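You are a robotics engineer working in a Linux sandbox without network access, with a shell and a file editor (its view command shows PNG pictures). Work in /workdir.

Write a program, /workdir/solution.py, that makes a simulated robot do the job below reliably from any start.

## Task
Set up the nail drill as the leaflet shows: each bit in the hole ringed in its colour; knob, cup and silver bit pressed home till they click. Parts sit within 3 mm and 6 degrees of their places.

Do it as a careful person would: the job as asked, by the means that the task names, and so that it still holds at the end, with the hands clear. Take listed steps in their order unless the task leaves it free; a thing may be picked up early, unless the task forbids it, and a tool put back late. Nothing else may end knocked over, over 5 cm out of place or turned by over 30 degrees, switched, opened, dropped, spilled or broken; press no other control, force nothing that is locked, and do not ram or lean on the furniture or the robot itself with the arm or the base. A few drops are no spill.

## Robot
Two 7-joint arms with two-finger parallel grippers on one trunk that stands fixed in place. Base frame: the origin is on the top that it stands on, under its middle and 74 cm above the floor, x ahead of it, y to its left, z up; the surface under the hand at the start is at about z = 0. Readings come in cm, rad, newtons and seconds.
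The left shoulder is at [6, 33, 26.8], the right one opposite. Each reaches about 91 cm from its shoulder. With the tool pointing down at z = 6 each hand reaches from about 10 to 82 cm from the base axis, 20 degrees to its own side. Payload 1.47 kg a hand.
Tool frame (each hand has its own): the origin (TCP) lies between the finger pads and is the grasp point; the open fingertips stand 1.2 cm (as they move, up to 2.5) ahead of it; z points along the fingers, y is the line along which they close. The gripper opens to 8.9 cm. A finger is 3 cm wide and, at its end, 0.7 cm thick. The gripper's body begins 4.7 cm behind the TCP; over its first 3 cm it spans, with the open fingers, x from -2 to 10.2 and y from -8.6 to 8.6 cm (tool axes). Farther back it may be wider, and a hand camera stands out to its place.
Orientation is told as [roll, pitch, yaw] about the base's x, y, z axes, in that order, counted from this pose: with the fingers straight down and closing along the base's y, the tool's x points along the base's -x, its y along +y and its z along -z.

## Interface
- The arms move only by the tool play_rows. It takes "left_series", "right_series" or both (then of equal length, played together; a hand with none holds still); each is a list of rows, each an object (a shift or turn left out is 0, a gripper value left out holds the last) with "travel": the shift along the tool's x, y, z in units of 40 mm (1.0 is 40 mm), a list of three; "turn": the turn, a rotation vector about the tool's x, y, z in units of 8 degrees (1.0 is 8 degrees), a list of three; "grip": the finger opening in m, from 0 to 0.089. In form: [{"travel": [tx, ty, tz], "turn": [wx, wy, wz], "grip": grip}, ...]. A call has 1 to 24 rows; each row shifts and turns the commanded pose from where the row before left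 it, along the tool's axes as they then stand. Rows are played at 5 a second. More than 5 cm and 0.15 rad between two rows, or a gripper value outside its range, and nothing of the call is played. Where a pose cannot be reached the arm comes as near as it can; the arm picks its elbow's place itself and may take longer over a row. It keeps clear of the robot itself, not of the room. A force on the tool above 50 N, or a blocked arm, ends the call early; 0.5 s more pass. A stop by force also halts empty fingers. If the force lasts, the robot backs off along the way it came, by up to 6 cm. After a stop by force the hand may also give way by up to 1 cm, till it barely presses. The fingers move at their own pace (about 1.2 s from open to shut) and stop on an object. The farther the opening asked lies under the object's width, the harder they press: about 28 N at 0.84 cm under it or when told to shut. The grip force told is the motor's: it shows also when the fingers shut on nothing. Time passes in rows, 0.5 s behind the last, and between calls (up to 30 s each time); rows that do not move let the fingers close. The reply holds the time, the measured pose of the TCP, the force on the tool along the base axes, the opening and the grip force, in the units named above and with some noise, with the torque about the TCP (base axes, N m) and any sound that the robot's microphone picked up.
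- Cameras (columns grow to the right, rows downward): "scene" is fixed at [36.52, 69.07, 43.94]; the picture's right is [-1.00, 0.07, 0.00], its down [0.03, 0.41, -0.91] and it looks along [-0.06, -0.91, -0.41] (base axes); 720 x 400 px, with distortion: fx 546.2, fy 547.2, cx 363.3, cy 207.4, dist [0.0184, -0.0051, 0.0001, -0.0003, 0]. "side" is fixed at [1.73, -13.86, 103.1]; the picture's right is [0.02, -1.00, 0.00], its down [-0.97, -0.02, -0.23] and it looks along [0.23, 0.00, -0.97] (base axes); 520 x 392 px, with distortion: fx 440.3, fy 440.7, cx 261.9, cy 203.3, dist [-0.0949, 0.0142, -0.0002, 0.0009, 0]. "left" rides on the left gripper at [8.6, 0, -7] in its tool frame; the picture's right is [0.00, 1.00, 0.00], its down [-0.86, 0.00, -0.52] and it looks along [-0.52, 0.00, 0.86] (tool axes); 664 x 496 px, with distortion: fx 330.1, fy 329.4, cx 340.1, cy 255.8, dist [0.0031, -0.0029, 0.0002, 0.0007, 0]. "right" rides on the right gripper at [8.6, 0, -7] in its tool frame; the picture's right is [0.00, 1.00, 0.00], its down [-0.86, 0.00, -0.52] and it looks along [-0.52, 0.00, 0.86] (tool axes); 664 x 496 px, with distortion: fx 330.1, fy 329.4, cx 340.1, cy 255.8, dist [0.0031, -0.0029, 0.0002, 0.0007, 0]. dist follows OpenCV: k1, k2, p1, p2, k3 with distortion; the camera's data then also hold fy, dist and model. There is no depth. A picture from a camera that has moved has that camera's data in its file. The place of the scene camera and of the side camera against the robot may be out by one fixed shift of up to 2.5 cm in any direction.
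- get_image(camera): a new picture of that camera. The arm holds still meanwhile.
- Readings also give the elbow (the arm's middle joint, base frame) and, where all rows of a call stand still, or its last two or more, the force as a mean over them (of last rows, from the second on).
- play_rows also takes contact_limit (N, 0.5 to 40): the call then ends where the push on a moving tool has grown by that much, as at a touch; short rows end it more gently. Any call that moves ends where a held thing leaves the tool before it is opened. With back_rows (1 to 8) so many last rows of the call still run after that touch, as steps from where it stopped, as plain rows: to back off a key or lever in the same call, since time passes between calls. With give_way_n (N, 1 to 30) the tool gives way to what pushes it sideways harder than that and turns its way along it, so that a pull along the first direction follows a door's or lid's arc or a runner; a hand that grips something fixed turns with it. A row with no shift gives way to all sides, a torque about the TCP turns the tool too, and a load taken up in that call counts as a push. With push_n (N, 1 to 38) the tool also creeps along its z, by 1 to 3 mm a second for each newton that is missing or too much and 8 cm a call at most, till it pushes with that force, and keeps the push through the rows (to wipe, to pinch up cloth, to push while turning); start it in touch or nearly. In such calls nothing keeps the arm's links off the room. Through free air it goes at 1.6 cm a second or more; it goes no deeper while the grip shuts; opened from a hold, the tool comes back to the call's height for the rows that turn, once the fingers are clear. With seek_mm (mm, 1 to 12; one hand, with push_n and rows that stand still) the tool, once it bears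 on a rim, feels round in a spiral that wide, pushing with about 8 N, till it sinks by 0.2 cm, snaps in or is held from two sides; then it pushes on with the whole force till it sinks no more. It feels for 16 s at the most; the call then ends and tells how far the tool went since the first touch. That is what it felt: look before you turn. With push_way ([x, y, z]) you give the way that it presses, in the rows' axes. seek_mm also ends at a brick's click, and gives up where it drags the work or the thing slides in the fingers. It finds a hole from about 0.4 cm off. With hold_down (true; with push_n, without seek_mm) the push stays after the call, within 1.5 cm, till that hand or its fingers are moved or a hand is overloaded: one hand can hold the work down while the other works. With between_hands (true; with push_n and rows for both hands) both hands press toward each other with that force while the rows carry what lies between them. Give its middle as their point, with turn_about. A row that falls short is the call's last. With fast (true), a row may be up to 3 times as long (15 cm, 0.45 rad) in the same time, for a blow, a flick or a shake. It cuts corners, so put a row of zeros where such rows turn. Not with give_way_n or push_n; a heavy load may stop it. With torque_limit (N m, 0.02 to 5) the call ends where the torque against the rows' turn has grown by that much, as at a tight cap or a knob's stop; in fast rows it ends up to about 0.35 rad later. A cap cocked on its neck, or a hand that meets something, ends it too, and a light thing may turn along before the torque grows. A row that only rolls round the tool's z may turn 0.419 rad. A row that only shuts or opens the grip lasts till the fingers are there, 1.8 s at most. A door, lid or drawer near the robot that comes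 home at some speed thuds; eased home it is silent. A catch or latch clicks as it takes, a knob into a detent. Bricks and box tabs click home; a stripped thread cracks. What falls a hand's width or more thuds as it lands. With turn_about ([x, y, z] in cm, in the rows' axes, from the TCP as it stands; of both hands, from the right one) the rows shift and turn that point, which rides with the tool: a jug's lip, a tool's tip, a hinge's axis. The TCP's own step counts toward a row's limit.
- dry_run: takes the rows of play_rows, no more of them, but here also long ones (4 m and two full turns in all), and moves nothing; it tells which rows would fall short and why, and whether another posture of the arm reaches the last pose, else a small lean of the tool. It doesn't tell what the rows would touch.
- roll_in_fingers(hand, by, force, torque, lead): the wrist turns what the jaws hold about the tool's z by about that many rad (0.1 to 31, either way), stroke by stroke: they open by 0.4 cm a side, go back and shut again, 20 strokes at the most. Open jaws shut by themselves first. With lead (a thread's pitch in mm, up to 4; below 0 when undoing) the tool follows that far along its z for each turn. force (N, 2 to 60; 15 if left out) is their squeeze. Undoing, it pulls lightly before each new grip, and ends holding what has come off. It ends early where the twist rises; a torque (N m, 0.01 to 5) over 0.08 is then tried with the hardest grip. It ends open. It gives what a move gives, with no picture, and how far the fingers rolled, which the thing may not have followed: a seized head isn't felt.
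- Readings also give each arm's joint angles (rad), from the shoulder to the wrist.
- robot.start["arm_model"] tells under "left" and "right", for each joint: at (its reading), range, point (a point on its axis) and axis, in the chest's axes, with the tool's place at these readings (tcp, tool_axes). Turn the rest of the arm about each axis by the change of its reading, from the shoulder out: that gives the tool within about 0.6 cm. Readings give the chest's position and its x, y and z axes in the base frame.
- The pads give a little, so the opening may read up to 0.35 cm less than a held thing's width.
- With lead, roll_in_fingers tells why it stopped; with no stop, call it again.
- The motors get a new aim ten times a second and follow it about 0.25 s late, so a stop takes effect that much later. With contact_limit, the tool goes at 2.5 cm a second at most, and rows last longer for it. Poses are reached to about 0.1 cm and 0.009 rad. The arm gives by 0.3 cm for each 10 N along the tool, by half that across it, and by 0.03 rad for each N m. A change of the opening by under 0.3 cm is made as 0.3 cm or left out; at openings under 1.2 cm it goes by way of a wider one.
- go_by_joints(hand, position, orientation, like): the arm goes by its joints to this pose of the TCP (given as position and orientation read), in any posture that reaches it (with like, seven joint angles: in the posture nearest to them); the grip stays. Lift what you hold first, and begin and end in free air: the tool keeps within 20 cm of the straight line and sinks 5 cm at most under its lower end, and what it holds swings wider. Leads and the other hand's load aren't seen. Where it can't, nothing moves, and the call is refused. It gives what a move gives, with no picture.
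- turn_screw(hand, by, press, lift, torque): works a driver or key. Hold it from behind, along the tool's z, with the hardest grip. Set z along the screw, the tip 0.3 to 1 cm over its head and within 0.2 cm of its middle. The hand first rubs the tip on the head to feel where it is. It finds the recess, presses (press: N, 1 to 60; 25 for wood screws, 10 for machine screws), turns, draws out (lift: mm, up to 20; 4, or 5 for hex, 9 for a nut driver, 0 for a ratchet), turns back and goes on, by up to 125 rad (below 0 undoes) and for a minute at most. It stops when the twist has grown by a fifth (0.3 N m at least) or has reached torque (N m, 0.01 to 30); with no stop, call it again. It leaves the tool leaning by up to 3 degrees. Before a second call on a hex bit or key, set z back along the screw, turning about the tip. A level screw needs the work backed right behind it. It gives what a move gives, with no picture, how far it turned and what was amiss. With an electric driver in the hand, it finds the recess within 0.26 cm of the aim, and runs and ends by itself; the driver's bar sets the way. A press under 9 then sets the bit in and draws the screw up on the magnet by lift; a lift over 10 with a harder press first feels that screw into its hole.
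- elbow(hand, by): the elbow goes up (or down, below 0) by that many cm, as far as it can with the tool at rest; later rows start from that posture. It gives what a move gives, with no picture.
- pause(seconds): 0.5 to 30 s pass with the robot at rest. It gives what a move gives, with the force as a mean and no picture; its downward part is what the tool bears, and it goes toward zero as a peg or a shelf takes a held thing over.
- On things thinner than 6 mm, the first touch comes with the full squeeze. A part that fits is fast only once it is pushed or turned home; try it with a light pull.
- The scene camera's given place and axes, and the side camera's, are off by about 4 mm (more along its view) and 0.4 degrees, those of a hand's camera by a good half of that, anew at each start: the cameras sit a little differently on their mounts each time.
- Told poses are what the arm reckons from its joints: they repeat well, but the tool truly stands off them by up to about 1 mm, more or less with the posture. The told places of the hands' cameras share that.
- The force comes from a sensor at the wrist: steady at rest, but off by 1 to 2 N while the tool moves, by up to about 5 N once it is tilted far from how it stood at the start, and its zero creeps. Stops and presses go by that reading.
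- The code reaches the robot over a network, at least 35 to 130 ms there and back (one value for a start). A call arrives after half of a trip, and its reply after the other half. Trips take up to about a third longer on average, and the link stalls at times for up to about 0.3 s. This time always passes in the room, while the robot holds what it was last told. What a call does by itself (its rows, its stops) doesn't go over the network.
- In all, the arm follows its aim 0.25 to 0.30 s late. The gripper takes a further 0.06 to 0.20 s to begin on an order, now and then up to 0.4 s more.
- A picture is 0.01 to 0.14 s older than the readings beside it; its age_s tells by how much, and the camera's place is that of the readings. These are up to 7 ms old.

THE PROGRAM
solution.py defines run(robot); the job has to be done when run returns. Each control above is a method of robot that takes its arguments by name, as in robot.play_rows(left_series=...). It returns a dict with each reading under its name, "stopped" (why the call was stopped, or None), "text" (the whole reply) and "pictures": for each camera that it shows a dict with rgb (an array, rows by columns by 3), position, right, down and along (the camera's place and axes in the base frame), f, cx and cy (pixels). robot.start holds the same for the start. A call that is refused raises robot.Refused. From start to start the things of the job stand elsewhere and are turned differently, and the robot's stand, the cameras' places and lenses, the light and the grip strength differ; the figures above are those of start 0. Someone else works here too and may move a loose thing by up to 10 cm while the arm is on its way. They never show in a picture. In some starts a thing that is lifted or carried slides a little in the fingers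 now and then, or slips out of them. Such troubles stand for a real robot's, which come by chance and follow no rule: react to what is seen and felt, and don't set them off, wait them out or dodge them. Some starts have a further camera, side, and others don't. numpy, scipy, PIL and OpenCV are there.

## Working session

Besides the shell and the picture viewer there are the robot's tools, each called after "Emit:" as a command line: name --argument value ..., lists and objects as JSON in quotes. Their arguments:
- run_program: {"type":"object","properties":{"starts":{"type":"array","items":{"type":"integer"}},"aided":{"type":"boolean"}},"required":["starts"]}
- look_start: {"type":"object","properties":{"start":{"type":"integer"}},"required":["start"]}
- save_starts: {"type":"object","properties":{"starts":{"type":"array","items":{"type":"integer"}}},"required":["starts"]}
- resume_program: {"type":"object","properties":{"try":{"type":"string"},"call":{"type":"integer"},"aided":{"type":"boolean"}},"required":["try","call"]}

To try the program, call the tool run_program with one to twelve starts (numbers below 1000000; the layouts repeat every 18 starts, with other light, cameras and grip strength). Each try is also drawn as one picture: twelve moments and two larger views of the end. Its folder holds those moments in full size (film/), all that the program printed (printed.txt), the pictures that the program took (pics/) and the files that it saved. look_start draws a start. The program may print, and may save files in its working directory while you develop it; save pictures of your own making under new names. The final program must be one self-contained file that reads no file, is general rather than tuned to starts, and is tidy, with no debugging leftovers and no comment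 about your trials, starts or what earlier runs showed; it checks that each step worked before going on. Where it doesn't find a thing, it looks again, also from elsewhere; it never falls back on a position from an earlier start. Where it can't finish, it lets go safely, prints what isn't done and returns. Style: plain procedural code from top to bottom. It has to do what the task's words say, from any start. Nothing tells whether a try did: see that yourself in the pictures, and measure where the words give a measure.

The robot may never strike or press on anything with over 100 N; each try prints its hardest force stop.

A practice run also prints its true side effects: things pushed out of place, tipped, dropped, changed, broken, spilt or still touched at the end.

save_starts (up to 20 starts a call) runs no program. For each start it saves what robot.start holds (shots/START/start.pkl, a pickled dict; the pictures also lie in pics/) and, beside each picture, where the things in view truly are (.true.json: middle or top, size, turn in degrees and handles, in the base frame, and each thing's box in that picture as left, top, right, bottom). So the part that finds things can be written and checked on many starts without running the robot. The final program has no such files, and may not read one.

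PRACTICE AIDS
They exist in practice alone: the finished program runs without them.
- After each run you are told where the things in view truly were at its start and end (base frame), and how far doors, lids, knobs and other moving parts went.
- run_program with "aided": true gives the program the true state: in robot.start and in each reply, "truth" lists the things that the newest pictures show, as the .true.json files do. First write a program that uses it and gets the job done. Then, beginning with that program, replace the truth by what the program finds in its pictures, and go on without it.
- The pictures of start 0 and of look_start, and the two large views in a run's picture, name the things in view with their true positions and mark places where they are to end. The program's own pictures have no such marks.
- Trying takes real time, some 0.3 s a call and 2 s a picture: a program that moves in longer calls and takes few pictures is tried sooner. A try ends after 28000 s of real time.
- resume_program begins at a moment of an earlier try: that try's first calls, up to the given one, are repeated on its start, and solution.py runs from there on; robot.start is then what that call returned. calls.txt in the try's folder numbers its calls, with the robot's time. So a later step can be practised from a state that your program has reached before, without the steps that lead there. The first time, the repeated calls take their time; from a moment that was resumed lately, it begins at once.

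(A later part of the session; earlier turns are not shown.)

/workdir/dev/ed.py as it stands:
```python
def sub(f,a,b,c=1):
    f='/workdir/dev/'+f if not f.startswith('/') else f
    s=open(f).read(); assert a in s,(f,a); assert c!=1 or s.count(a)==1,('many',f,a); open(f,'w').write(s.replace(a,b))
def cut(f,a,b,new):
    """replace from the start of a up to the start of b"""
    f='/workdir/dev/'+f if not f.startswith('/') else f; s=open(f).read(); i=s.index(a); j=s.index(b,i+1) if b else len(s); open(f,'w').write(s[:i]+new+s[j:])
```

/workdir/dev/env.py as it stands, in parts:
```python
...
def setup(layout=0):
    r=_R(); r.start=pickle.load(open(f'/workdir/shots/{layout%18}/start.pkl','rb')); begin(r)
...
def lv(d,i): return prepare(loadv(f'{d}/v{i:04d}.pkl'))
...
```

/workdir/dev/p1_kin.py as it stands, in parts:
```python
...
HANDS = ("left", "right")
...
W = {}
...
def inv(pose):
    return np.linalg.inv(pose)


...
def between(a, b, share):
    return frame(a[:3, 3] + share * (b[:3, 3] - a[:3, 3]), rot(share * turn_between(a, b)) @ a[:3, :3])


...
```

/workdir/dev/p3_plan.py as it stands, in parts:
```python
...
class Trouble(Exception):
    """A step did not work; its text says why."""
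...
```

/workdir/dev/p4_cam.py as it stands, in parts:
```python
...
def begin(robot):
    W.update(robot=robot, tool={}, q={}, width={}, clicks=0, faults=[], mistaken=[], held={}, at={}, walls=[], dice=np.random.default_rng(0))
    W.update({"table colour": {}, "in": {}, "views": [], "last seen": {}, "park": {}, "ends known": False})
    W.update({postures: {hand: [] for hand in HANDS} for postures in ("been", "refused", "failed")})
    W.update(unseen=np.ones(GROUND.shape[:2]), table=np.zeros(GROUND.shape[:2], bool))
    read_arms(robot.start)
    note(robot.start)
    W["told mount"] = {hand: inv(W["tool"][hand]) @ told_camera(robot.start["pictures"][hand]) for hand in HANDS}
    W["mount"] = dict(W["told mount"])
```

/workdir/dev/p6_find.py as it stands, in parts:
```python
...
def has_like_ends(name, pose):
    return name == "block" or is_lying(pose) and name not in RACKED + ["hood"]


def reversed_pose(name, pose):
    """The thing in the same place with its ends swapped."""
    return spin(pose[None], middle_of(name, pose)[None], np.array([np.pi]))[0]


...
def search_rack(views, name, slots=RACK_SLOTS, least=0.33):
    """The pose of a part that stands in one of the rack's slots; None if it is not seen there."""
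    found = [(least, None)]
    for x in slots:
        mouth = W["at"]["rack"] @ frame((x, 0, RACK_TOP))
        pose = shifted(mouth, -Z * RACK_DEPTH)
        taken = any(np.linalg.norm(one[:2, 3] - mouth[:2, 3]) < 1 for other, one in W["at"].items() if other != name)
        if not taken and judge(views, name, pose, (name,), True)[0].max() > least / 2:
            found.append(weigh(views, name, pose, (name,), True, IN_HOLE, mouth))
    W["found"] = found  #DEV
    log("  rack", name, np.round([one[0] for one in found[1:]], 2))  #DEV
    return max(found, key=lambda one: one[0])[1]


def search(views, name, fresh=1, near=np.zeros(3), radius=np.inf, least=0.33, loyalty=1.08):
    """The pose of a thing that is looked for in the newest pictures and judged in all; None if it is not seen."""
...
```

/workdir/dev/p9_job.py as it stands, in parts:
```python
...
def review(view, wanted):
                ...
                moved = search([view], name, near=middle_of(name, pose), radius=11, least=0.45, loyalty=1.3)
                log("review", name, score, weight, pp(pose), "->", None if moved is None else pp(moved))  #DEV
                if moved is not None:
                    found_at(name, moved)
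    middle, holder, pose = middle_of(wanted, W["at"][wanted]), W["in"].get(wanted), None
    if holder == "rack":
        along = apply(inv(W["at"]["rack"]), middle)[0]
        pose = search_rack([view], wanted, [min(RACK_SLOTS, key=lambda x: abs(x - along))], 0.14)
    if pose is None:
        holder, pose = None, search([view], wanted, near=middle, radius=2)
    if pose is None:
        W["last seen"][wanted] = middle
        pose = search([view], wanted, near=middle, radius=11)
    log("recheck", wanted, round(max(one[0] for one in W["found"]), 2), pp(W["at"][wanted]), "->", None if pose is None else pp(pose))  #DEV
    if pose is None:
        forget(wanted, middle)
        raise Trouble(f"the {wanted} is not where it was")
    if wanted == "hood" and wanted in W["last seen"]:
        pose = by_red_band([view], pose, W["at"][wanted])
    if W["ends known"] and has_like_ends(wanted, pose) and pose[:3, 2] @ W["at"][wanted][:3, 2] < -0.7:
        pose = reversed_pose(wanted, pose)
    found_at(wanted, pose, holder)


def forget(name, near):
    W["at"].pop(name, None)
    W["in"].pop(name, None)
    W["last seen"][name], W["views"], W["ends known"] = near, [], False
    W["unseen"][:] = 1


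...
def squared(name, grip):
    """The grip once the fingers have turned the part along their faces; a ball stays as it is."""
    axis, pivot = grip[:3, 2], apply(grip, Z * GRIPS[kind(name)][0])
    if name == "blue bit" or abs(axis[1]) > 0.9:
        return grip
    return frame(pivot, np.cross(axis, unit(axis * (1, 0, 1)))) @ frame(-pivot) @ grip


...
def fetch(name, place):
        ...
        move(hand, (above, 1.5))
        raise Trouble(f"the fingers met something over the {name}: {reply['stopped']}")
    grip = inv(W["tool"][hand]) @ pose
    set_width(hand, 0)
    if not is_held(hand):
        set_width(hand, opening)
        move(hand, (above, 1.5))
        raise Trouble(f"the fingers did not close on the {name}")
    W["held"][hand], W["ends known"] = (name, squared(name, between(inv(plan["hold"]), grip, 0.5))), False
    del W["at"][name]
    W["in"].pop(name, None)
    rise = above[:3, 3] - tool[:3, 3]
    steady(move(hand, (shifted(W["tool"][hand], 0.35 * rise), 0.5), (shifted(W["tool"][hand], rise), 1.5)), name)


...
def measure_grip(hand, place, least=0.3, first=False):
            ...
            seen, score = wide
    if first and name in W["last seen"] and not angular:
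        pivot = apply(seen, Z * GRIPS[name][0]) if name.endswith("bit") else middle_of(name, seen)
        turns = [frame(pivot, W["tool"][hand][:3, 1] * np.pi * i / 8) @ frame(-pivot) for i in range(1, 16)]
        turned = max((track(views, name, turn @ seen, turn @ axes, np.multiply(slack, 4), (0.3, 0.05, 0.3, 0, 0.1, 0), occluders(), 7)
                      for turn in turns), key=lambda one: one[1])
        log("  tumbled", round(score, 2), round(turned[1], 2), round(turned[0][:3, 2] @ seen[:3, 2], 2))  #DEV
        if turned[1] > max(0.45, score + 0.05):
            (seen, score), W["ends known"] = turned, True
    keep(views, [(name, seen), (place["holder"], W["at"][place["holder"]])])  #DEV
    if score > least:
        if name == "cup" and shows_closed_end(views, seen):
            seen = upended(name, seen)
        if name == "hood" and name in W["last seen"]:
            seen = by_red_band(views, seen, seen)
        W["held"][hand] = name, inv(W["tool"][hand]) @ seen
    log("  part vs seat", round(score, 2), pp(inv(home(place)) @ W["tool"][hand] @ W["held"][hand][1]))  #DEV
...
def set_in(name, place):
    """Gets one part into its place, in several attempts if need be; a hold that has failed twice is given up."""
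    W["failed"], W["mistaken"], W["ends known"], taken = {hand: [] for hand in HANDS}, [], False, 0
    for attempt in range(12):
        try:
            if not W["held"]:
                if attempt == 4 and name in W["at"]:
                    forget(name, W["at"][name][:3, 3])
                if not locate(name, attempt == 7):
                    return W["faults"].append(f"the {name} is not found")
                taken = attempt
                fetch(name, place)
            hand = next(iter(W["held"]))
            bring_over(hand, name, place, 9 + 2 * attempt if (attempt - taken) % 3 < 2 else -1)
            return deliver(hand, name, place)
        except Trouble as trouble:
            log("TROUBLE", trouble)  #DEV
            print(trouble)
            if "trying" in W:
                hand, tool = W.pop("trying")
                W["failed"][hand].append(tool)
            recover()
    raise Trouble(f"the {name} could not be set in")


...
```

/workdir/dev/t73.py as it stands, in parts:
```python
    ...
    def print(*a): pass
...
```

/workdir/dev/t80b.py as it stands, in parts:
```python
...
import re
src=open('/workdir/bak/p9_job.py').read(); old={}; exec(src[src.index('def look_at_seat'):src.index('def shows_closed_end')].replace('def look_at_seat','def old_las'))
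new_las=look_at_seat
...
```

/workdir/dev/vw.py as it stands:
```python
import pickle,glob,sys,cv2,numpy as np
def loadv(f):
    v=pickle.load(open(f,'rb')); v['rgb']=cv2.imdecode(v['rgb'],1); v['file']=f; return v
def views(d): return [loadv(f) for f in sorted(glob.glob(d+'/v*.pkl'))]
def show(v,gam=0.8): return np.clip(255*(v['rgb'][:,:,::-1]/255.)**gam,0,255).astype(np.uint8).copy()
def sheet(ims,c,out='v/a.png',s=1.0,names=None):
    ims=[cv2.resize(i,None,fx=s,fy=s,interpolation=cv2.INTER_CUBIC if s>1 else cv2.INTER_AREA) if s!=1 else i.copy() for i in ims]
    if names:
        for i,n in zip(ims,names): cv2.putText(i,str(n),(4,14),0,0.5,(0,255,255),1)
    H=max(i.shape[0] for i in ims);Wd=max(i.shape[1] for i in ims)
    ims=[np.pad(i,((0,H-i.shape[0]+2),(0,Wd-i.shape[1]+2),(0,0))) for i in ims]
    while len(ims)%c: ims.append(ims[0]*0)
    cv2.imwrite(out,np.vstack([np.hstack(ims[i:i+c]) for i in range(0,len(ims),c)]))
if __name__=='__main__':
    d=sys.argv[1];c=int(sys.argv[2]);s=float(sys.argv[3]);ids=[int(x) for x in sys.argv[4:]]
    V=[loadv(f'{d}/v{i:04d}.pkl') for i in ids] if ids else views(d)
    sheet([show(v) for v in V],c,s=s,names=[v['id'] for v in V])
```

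```bash
cd /workdir && cat > dev/t90.py <<'E'
exec(open('/workdir/dev/env.py').read())
setup(54)
ims=[]
for c in (527,529,534,537,545,546,559,574,576):
    v=lv('/workdir/runs/031_start54',c)
    ims.append(cv2.resize((255*(v['rgb'][:,:,::-1]/255.)**0.7).astype(np.uint8),(560,418)))
    t=[x for x in (v.get('truth') or []) if 'hood' in str(x.get('name',''))]
    print(c,t[:1])
cv2.imwrite('/workdir/v/a.png',np.vstack([np.hstack(ims[i:i+3]) for i in (0,3,6)]))
E
python dev/t90.py | cut -c1-250
```

```text
527 [{'name': 'clear hood', 'centre': [42.9, 1.0, 2.8], 'size': [15.7, 5.7, 5.5], 'yaw': -102.0, 'tilt': 180, 'foot_top_z': [0.0, 5.5]}]
529 [{'name': 'clear hood', 'centre': [42.9, 1.0, 2.8], 'size': [15.7, 5.7, 5.5], 'yaw': -102.0, 'tilt': 180, 'foot_top_z': [0.0, 5.5]}]
534 [{'name': 'clear hood', 'centre': [42.9, 1.0, 2.8], 'size': [15.7, 5.7, 5.5], 'yaw': -102.0, 'tilt': 180, 'foot_top_z': [0.0, 5.5]}]
537 [{'name': 'clear hood', 'centre': [42.9, 1.0, 2.8], 'size': [15.7, 5.7, 5.5], 'yaw': -102.0, 'tilt': 180, 'foot_top_z': [0.0, 5.5]}]
545 [{'name': 'clear hood', 'centre': [32.5, -11.1, 14.7], 'size': [15.7, 5.7, 5.5], 'yaw': -90.0, 'tilt': 180, 'foot_top_z': [12.0, 17.5]}]
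546 [{'name': 'clear hood', 'centre': [32.5, -11.1, 14.7], 'size': [15.7, 5.7, 5.5], 'yaw': -90.0, 'tilt': 180, 'foot_top_z': [12.0, 17.5]}]
559 [{'name': 'clear hood', 'centre': [54.0, 10.1, 2.8], 'size': [15.7, 5.7, 5.5], 'yaw': -180.0, 'tilt': 180, 'foot_top_z': [0.0, 5.5]}]
574 [{'name': 'clear hood', 'centre': [61.9, 23.9, 7.9], 'size': [15.7, 5.7, 5.5], 'yaw': -90.0, 'tilt': 90, 'foot_top_z': [0.0, 15.7]}]
576 [{'name': 'clear hood', 'centre': [61.9, 23.9, 7.9], 'size': [15.7, 5.7, 5.5], 'yaw': -90.0, 'tilt': 90, 'foot_top_z': [0.0, 15.7]}]
```

View /workdir/v/a.png

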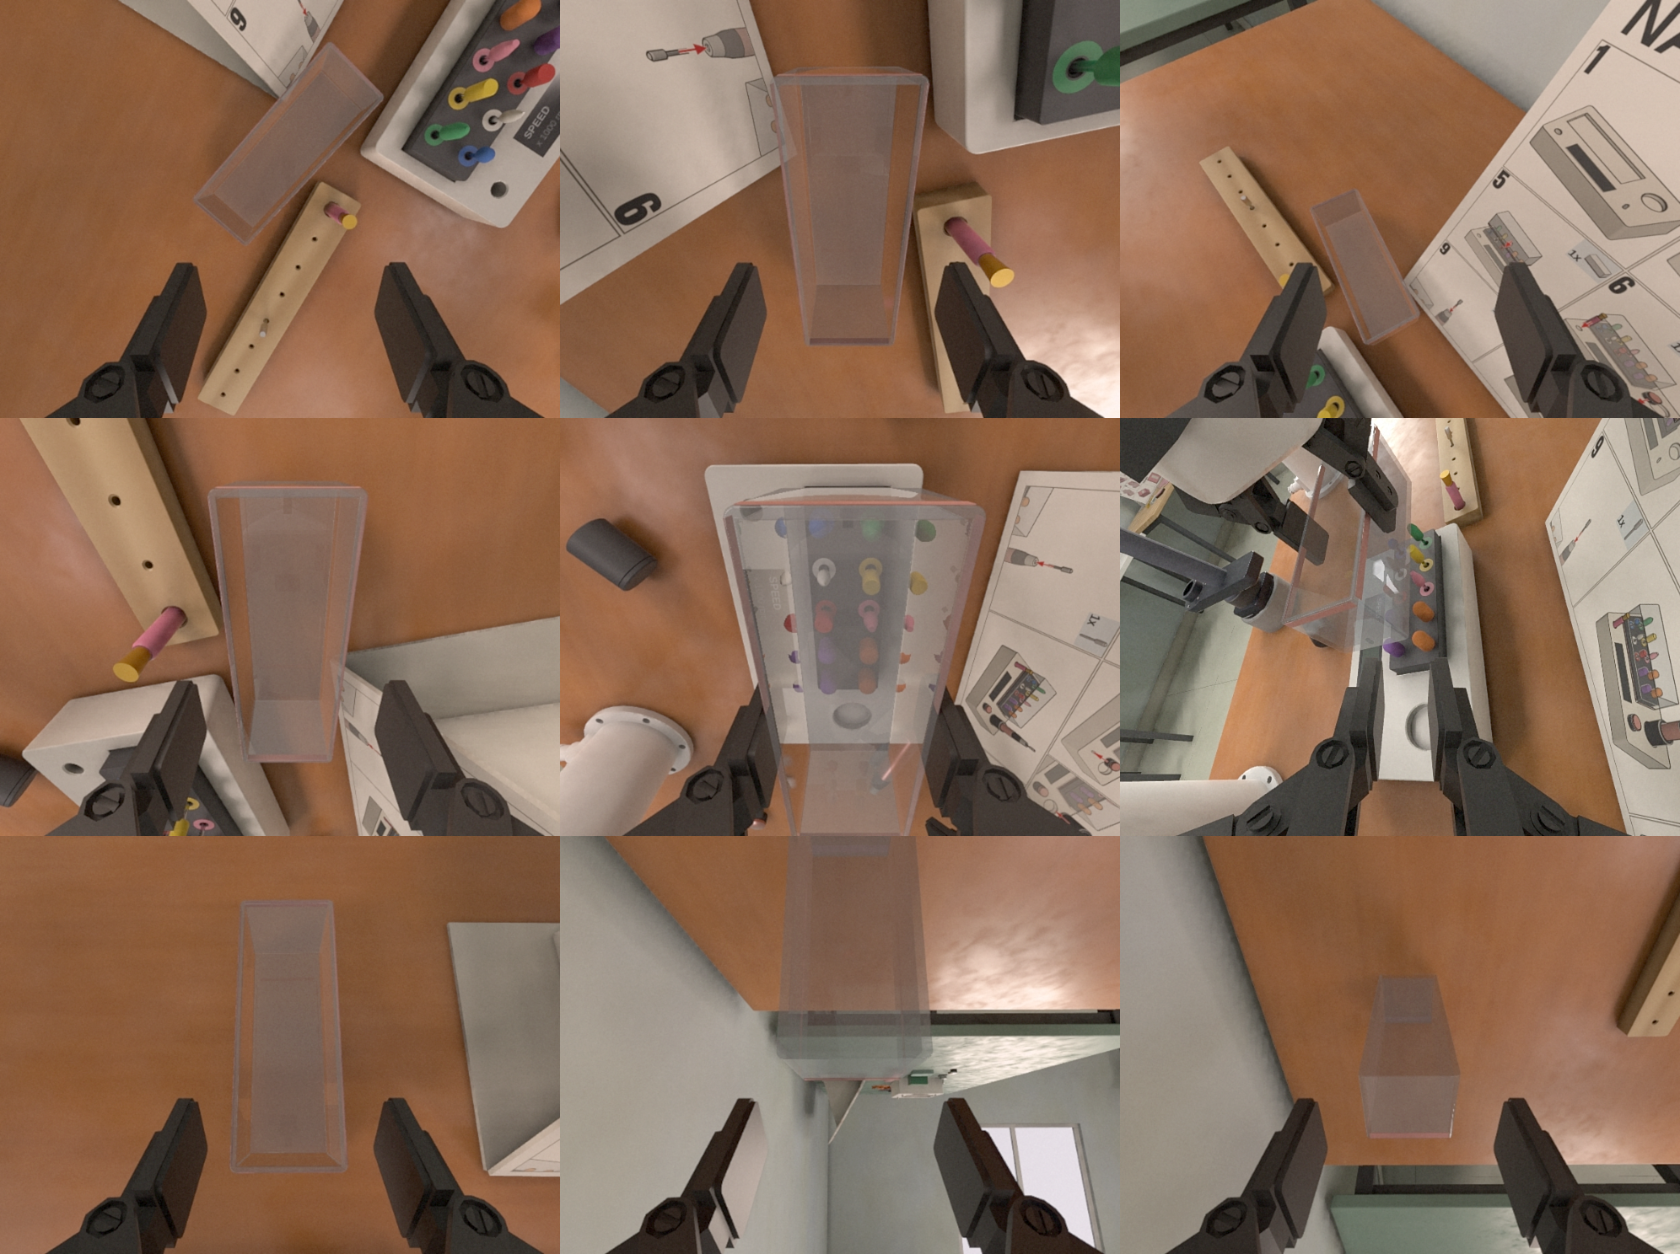

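```bash
cd /workdir && cp dev/p[0-9]_*.py bak/ && cat > dev/e91.py <<'E'
exec(open('/workdir/dev/ed.py').read())
sub('p6_find.py','''    W["found"] = found  #DEV
    return max(found, key=lambda one: one[0])[1]


def within_reach''','''    W["found"] = found  #DEV
    W["score"], pose = max(found, key=lambda one: one[0])
    return pose


def within_reach''')
sub('p9_job.py','''    if pose is None:
        forget(wanted, middle)
        raise Trouble(f"the {wanted} is not where it was")
''','''    if pose is None and np.linalg.norm(middle - W["missed at"]) < 0.7:
        return  # It has been found here anew from elsewhere, so it is this picture that shows it badly.
    if pose is None:
        W["missed at"] = middle
        forget(wanted, middle)
        raise Trouble(f"the {wanted} is not where it was")
''')
sub('p9_job.py','''    if W["ends known"] and has_like_ends(wanted, pose) and pose[:3, 2] @ W["at"][wanted][:3, 2] < -0.7:
        pose = reversed_pose(wanted, pose)
''','''    if has_like_ends(wanted, pose):
        if W["score"] < W["sure of ends"] and pose[:3, 2] @ W["at"][wanted][:3, 2] < -0.7:
            pose = reversed_pose(wanted, pose)
        W["sure of ends"] = max(W["sure of ends"], W["score"])
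''')
sub('p9_job.py','W["last seen"][name], W["views"], W["ends known"] = near, [], False','W["last seen"][name], W["views"], W["sure of ends"] = near, [], 0')
sub('p9_job.py','''W["held"][hand], W["ends known"] = (name, squared(name, between(inv(plan["hold"]), grip, 0.5))), False''','''W["held"][hand], W["sure of ends"] = (name, squared(name, between(inv(plan["hold"]), grip, 0.5))), 0''')
sub('p9_job.py','''(seen, score), W["ends known"] = turned, True''','''(seen, score), W["sure of ends"] = turned, np.inf''')
sub('p9_job.py','''    W["failed"], W["mistaken"], W["ends known"], taken = {hand: [] for hand in HANDS}, [], False, 0
''','''    W.update({"failed": {hand: [] for hand in HANDS}, "mistaken": [], "sure of ends": 0, "missed at": np.inf})
    taken = 0
''')
sub('p4_cam.py',', "ends known": False}','}')
E
python dev/e91.py && cat dev/p1_kin.py dev/p4_cam.py
```

```text
"""Sets up the nail drill station as its leaflet shows. Lengths are in cm, angles in rad."""
import cv2
import numpy as np
from scipy import ndimage
from scipy.optimize import linear_sum_assignment
from scipy.spatial.transform import Rotation

HANDS = ("left", "right")
SIDE = {"left": 1, "right": -1}
X, Y, Z = np.eye(3)
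TOOL_DOWN = np.diag([-1.0, 1.0, -1.0])
OPEN = 8.9
ELBOW_RESERVE = 0.1
W = {}


# ---------------------------------------------------------------- geometry

def unit(v):
    return v / np.linalg.norm(v, axis=-1, keepdims=True)


def rot(vector):
    return Rotation.from_rotvec(vector).as_matrix()


def frame(place=(0, 0, 0), turn=(0, 0, 0)):
    """A pose from a place and a rotation vector or matrix."""
    pose = np.eye(4)
    pose[:3, :3] = rot(turn) if np.ndim(turn) == 1 else turn
    pose[:3, 3] = place
    return pose


def axis_frame(place, axis):
    """A pose whose z is the axis and whose y is level."""
    z = unit(np.asarray(axis, float))
    y = unit(np.cross(Z, z)) if abs(z[2]) < 0.999 else unit(np.cross(z, X))
    return frame(place, np.column_stack([np.cross(y, z), y, z]))


def inv(pose):
    return np.linalg.inv(pose)


def apply(pose, points):
    return np.asarray(points, float) @ np.swapaxes(pose[..., :3, :3], -1, -2) + (
        pose[:3, 3] if pose.ndim == 2 else pose[:, None, :3, 3])


def shifted(pose, shift):
    pose = pose.copy()
    pose[..., :3, 3] += shift
    return pose


def turn_between(a, b):
    return Rotation.from_matrix(b[..., :3, :3] @ np.swapaxes(a[..., :3, :3], -1, -2)).as_rotvec()


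def between(a, b, share):
    return frame(a[:3, 3] + share * (b[:3, 3] - a[:3, 3]), rot(share * turn_between(a, b)) @ a[:3, :3])


def circle(radius, count=12):
    return radius * rot(np.outer(np.arange(count) * 2 * np.pi / count, Z)) @ X


def yaw_of(pose):
    return np.arctan2(pose[1, 0], pose[0, 0])


def wrap(angle):
    return (angle + np.pi) % (2 * np.pi) - np.pi


# ---------------------------------------------------------------- the arms

# Balls that cover the upright right arm: link, place from the shoulder, radius.
ARM_BALLS = np.array([
    (1, 0, 0, -7, 5), (1, 0, 0, 0, 5), (1, 0, 4, 0, 5),
    (2, 0, 8, 0, 5), (2, 0, 8, 7, 5), (2, 0, 8, 13, 5), (2, 0, 4, 13, 5), (2, 0, 0, 14, 5),
    (3, 0, 0, 19, 4.8), (3, 2, 0, 24, 4.8), (3, 5.2, 0, 29.3, 5), (3, 5.2, -3, 29.3, 5),
    (4, 5.2, -7, 29.3, 4.8), (4, 1.5, -7, 34, 4.8), (4, -2.5, -6, 39, 4.8), (4, -2.5, -1, 40, 4.8),
    (4, -2.5, 0, 45, 4.6), (5, -2.5, 0, 50, 4.4), (5, -2.5, -4, 54, 3.8), (5, -2.5, -6.5, 59, 3.6),
    (5, -2.5, -6, 63.5, 4.2), (6, -2.5, 0, 63.5, 4.6), (6, -6.5, 0, 63.5, 4.6), (6, -10.1, 0, 61, 4.4),
    (6, -10.1, 0, 65, 4.4), (6, -10.1, 0, 69, 4.4)])
# Balls that cover the gripper's body and its camera, in the tool frame.
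BODY_BALLS = np.array(
    [(0, 0, -16, 4.4), (0, 1.6, -12, 4), (0, -1.6, -12, 4)]
    + [(0, y, -8, 3.2) for y in (-2.7, 0, 2.7)] + [(0, y, -6.2, 1.9) for y in (-3.6, 0, 3.6)]
    + [(-4.4, y, z, 1.9) for y in (-1, 1) for z in (-9, -12)]
    + [(8.6, 0, -7, 2.0), (9.6, 0, -8.6, 2.0), (6.5, 0, -9.5, 1.1), (4.6, 0, -10.7, 1.1)])


def fingertip(width):
    """How far the fingertips stand ahead of the TCP at an opening."""
    return np.sqrt(30.25 - (width / 2 - 0.9) ** 2) - 2.98


def finger_poses(width):
    """The two fingers in the tool frame: the origin at the pad's tip, y along the finger and z outward."""
    return [frame((0.07, side * width / 2, fingertip(width) - 0.12), np.column_stack([-side * X, Z, side * Y]))
            for side in (-1, 1)]


def hand_balls(width):
    """Balls that cover the hand at an opening, in the tool frame; the fingers come last."""
    tip, y = fingertip(width), width / 2
    finger = [(x, y + 0.33, tip - z, 0.33) for x in (-1.25, -0.62, 0, 0.62, 1.25) for z in (0.33, 1.0, 1.8, 2.7, 3.6)]
    finger += [(x, y + 0.85, tip - z, 0.5) for x in (-0.4, 0.4) for z in (1.3, 2.2, 3.2)]
    finger += [(x, y + 1.2, tip - 4.8, 0.9) for x in (-0.7, 0.7)]
    finger += [(0, y + 2.8, tip - 6.0, 1.2), (0, 5.0 + 0.42 * width * (1 - width / 33), tip - 7.4, 1.3)]
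    finger = np.array(finger)
    return np.vstack([BODY_BALLS, finger, finger * (1, -1, 1, 1)])


def link_poses(hand, q):
    """How each link stands against the upright arm, for many postures at once."""
    arm = W["arm"][hand]
    q = np.atleast_2d(q)
    step = np.tile(np.eye(4), (len(q), 7, 1, 1))
    step[..., :3, :3] += np.sin(q)[..., None, None] * arm["k"] + (1 - np.cos(q))[..., None, None] * arm["kk"]
    step[..., :3, 3] = arm["point"] - (step[..., :3, :3] @ arm["point"][..., None])[..., 0]
    for i in range(1, 7):
        step[:, i] = step[:, i - 1] @ step[:, i]
    return step


def read_arms(start):
    """Turns the told arm model back to the upright posture."""
    W["arm"] = {}
    for hand in HANDS:
        told = start["arm_model"][hand]
        axis, point = unit(np.array(told["axis"])), np.array(told["point"]) + start["chest position"]
        tool = frame(np.add(told["tcp"], start["chest position"]),
                     Rotation.from_matrix(np.transpose(told["tool_axes"])).as_matrix())
        for i in range(7):
            back = frame(point[i]) @ frame(turn=-told["at"][i] * axis[i]) @ frame(-point[i])
            axis[i + 1:], point[i + 1:] = axis[i + 1:] @ back[:3, :3].T, apply(back, point[i + 1:])
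            tool = back @ tool
        k = np.array([np.cross(np.eye(3), a) for a in axis])
        W["arm"][hand] = dict(axis=axis, point=point, tool=tool, k=k, kk=k @ k, range=np.array(told["range"]).T)
        W["arm"][hand]["range"][1, 3] -= ELBOW_RESERVE


def tool_poses(hand, q):
    return link_poses(hand, q)[:, 6] @ W["arm"][hand]["tool"]


def arm_balls(hand, links):
    arm = W["arm"][hand]
    centres = np.c_[ARM_BALLS[:, 1:4] * (1, arm["axis"][0, 2], 1) + arm["point"][0], np.ones(len(ARM_BALLS))]
    return (links[:, ARM_BALLS[:, 0].astype(int) - 1] @ centres[..., None])[..., :3, 0]


def solve(hand, goals, q, rounds):
    """Damped least squares from postures q to tool poses; tells which of them arrived."""
    arm = W["arm"][hand]
    low, high = arm["range"] + [[0.06], [-0.06]]
    for step in range(rounds + 1):
        links = link_poses(hand, q)
        tool = links[:, 6] @ arm["tool"]
        miss = np.c_[goals[..., :3, 3] - tool[:, :3, 3], 20 * turn_between(tool, goals)]
        if step == rounds:
            return q, np.abs(miss).max(1) < 0.1
        axes = (links[..., :3, :3] @ arm["axis"][..., None])[..., 0]
        points = (links[..., :3, :3] @ arm["point"][..., None])[..., 0] + links[..., :3, 3]
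        effect = np.concatenate([np.cross(axes, tool[:, None, :3, 3] - points), 20 * axes], 2)
        effect *= np.clip(np.minimum(q - low, high - q) / 0.3, 0.3, 1)[..., None]
        change = (effect @ np.linalg.solve(effect.transpose(0, 2, 1) @ effect + 2 * np.eye(6), miss[..., None]))[..., 0]
        change *= np.clip(np.minimum(q - low, high - q) / 0.3, 0.3, 1)
        q = np.clip(q + change / np.maximum(1, np.abs(change).max(1, keepdims=True) / 0.6), low, high)


def first_guesses(hand, goals):
    """For each tool pose, postures with the elbow upright or leaning and the wrist either way round."""
    arm = W["arm"][hand]
    wrist = goals[:, :3, 3] - 25 * goals[:, :3, 2] - arm["point"][0]
    heading = np.arctan2(wrist[:, 1], wrist[:, 0]) * arm["axis"][0, 2]
    stretch = np.clip(np.linalg.norm(wrist, axis=1) / 64, 0.2, 0.98)
    bend = 2 * np.arccos(stretch) + 0.3
    lift = np.pi / 2 - np.arcsin(unit(wrist)[:, 2]) - np.arccos(stretch)
    guesses = []
    for lean, flip in ((0, 0), (0.8, 0), (-0.8, 0), (0, 1.7), (0, -1.7), (0.8, -1.7), (-0.8, 1.7)):
        q = np.zeros((len(goals), 7))
        q[:, 0], q[:, 1], q[:, 2], q[:, 3], q[:, 4] = heading - lean, lift, lean, bend, flip
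        q[:, 5] = np.pi - bend - lift
        rest = turn_between(tool_poses(hand, q), goals)
        q[:, 6] = np.sum(rest * goals[:, :3, 2], 1) * arm["axis"][6, 2]
        guesses.append(np.clip(q, *(arm["range"] + [[0.2], [-0.2]])))
    return np.stack(guesses, 1)


# ---------------------------------------------------------------- pictures

def told_camera(picture):
    axes = np.column_stack([picture["right"], picture["down"], picture["along"]])
    return frame(picture["position"], Rotation.from_matrix(axes).as_matrix())


def finger_mask(view, grow):
    """The pixels that the fingers of the camera's own hand cover."""
    mask = np.zeros(view["rgb"].shape[:2], np.uint8)
    shape = model("finger")
    knuckle = [(x, y, z) for x in (-1.5, 1.5) for y, z in ((-4.1, 0.3), (-4.1, 1.7), (-7, 0.2), (-7, 4.4), (-5.6, 3.2))]
    for pose in finger_poses(view["width"]):
        for points in [shape["edge"][shape["edge owner"] == i] for i in range(3)] + [knuckle]:
            pixels = project(view, apply(view["tool"] @ pose, points))
            cv2.fillConvexPoly(mask, cv2.convexHull(np.round(pixels * 8).astype(np.int32)), 1, shift=3)
    mask[440:] = 1
    return cv2.dilate(mask, np.ones((2 * grow + 1, 2 * grow + 1), np.uint8)) > 0


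def prepare(view):
    """Adds a smoothed picture of even brightness, and the pixels that are free of the fingers."""
    smooth = cv2.GaussianBlur(view["rgb"].astype(np.float32), (0, 0), 0.7)
    view["smooth"] = smooth * np.float32(150 / np.percentile(smooth[::4, ::4].max(2), 65))
    free = ~finger_mask(view, 3)
    free[:4], free[-4:], free[:, :4], free[:, -4:] = False, False, False, False
    view["free"] = free.astype(np.float32)
    return view


def look(hand):
    """A new picture of a hand's camera, with all that is needed to measure in it."""
    picture = W["robot"].get_image(camera=hand)["pictures"][hand]
    tool = told_camera(picture) @ inv(W["told mount"][hand])
    other = other_hand(hand)
    return prepare({"hand": hand, "rgb": np.asarray(picture["rgb"]), "tool": tool, "camera": tool @ W["mount"][hand],
                    "focal": np.array([picture["f"], picture.get("fy", picture["f"])]),
                    "centre": np.array([picture["cx"], picture["cy"]]), "dist": picture.get("dist", np.zeros(5)),
                    "width": W["width"][hand], "q": dict(W["q"]),
                    "other hand": hand_slabs(W["tool"][other], W["width"][other])})


def project(view, points):
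    """Pixels of points given in the base frame."""
    local = (points - view["camera"][:3, 3]) @ view["camera"][:3, :3]
    x, y = (np.clip(local[..., i] / np.maximum(local[..., 2], 0.01), -3, 3) for i in range(2))
    k1, k2, p1, p2 = view["dist"][:4]
    r2 = np.minimum(x * x + y * y, 2.5)
    gain = 1 + k1 * r2 + k2 * r2 * r2 + 2 * p1 * y + 2 * p2 * x
    return np.stack([x * gain + p2 * r2, y * gain + p1 * r2], -1) * view["focal"] + view["centre"]


def on_level(view, pixels, height):
    """Where the rays of pixels meet a level plane."""
    flat = (pixels - view["centre"]) / view["focal"]
    rays = np.concatenate([flat, np.ones(flat.shape[:-1] + (1,))], -1) @ view["camera"][:3, :3].T
    eye = view["camera"][:3, 3]
    return eye + rays * ((height - eye[2]) / np.minimum(rays[..., 2], -0.05))[..., None]


def viewpoints(hand, eye, target, count=12):
    """Tool poses that put the camera at the eye, looking at the target, with the picture turned every way."""
    camera = axis_frame(eye, np.subtract(target, eye))
    mount = frame(turn=-0.17 * X) @ inv(W["mount"][hand])
    return np.array([camera @ frame(turn=Z * 2 * np.pi * i / count) @ mount for i in range(count)])


def stand_at(hand, tools, extra=0.0, reserved=()):
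    """Brings the tool to the handiest of several poses in free air; tells whether one was in reach."""
    slabs = obstacles() + list(reserved)
    wrists = apply(tools, [-25 * Z])[:, 0]
    fits = (np.minimum(*hand_gaps(tools, W["width"][hand], slabs)) > 3) & (gaps(wrists, slabs) > 5)
    fits &= np.linalg.norm(wrists - W["arm"][hand]["point"][0], axis=1) < 70
    extra = np.where(fits, extra, np.inf)
    waiting = np.argsort(extra)[:fits.sum()]
    cost, q, toil = np.full(len(tools), np.inf), np.zeros((len(tools), 7)), np.zeros(len(tools))
    for failures in range(10):
        while len(waiting) and extra[waiting[0]] + 0.7 + failures < np.min(cost + failures * toil):
            these, waiting = waiting[:60], waiting[60:]
            cost[these], q[these] = postures(hand, tools[these, None], slabs)
            cramped = np.clip(5 - arm_room(hand, q[these], slabs), 0, 5)
            cost[these] += extra[these] + cramped
            toil[these] = 0.4 * cramped + 0.6 * np.linalg.norm((q[these] - W["q"][hand])[:, :6], axis=1)
        best = np.argmin(cost + failures * toil)
        if not np.isfinite(cost[best]):
            break
        try:
            travel(hand, q[best])
            return True
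        except Trouble as trouble:
            log("stand_at", trouble)  #DEV
            cost[np.linalg.norm(q[:, :4] - q[best, :4], axis=1) < 0.5] = np.inf
    return False


def begin(robot):
    W.update(robot=robot, tool={}, q={}, width={}, clicks=0, faults=[], mistaken=[], held={}, at={}, walls=[], dice=np.random.default_rng(0))
    W.update({"table colour": {}, "in": {}, "views": [], "last seen": {}, "park": {}})
    W.update({postures: {hand: [] for hand in HANDS} for postures in ("been", "refused", "failed")})
    W.update(unseen=np.ones(GROUND.shape[:2]), table=np.zeros(GROUND.shape[:2], bool))
    read_arms(robot.start)
    note(robot.start)
    W["told mount"] = {hand: inv(W["tool"][hand]) @ told_camera(robot.start["pictures"][hand]) for hand in HANDS}
    W["mount"] = dict(W["told mount"])
```

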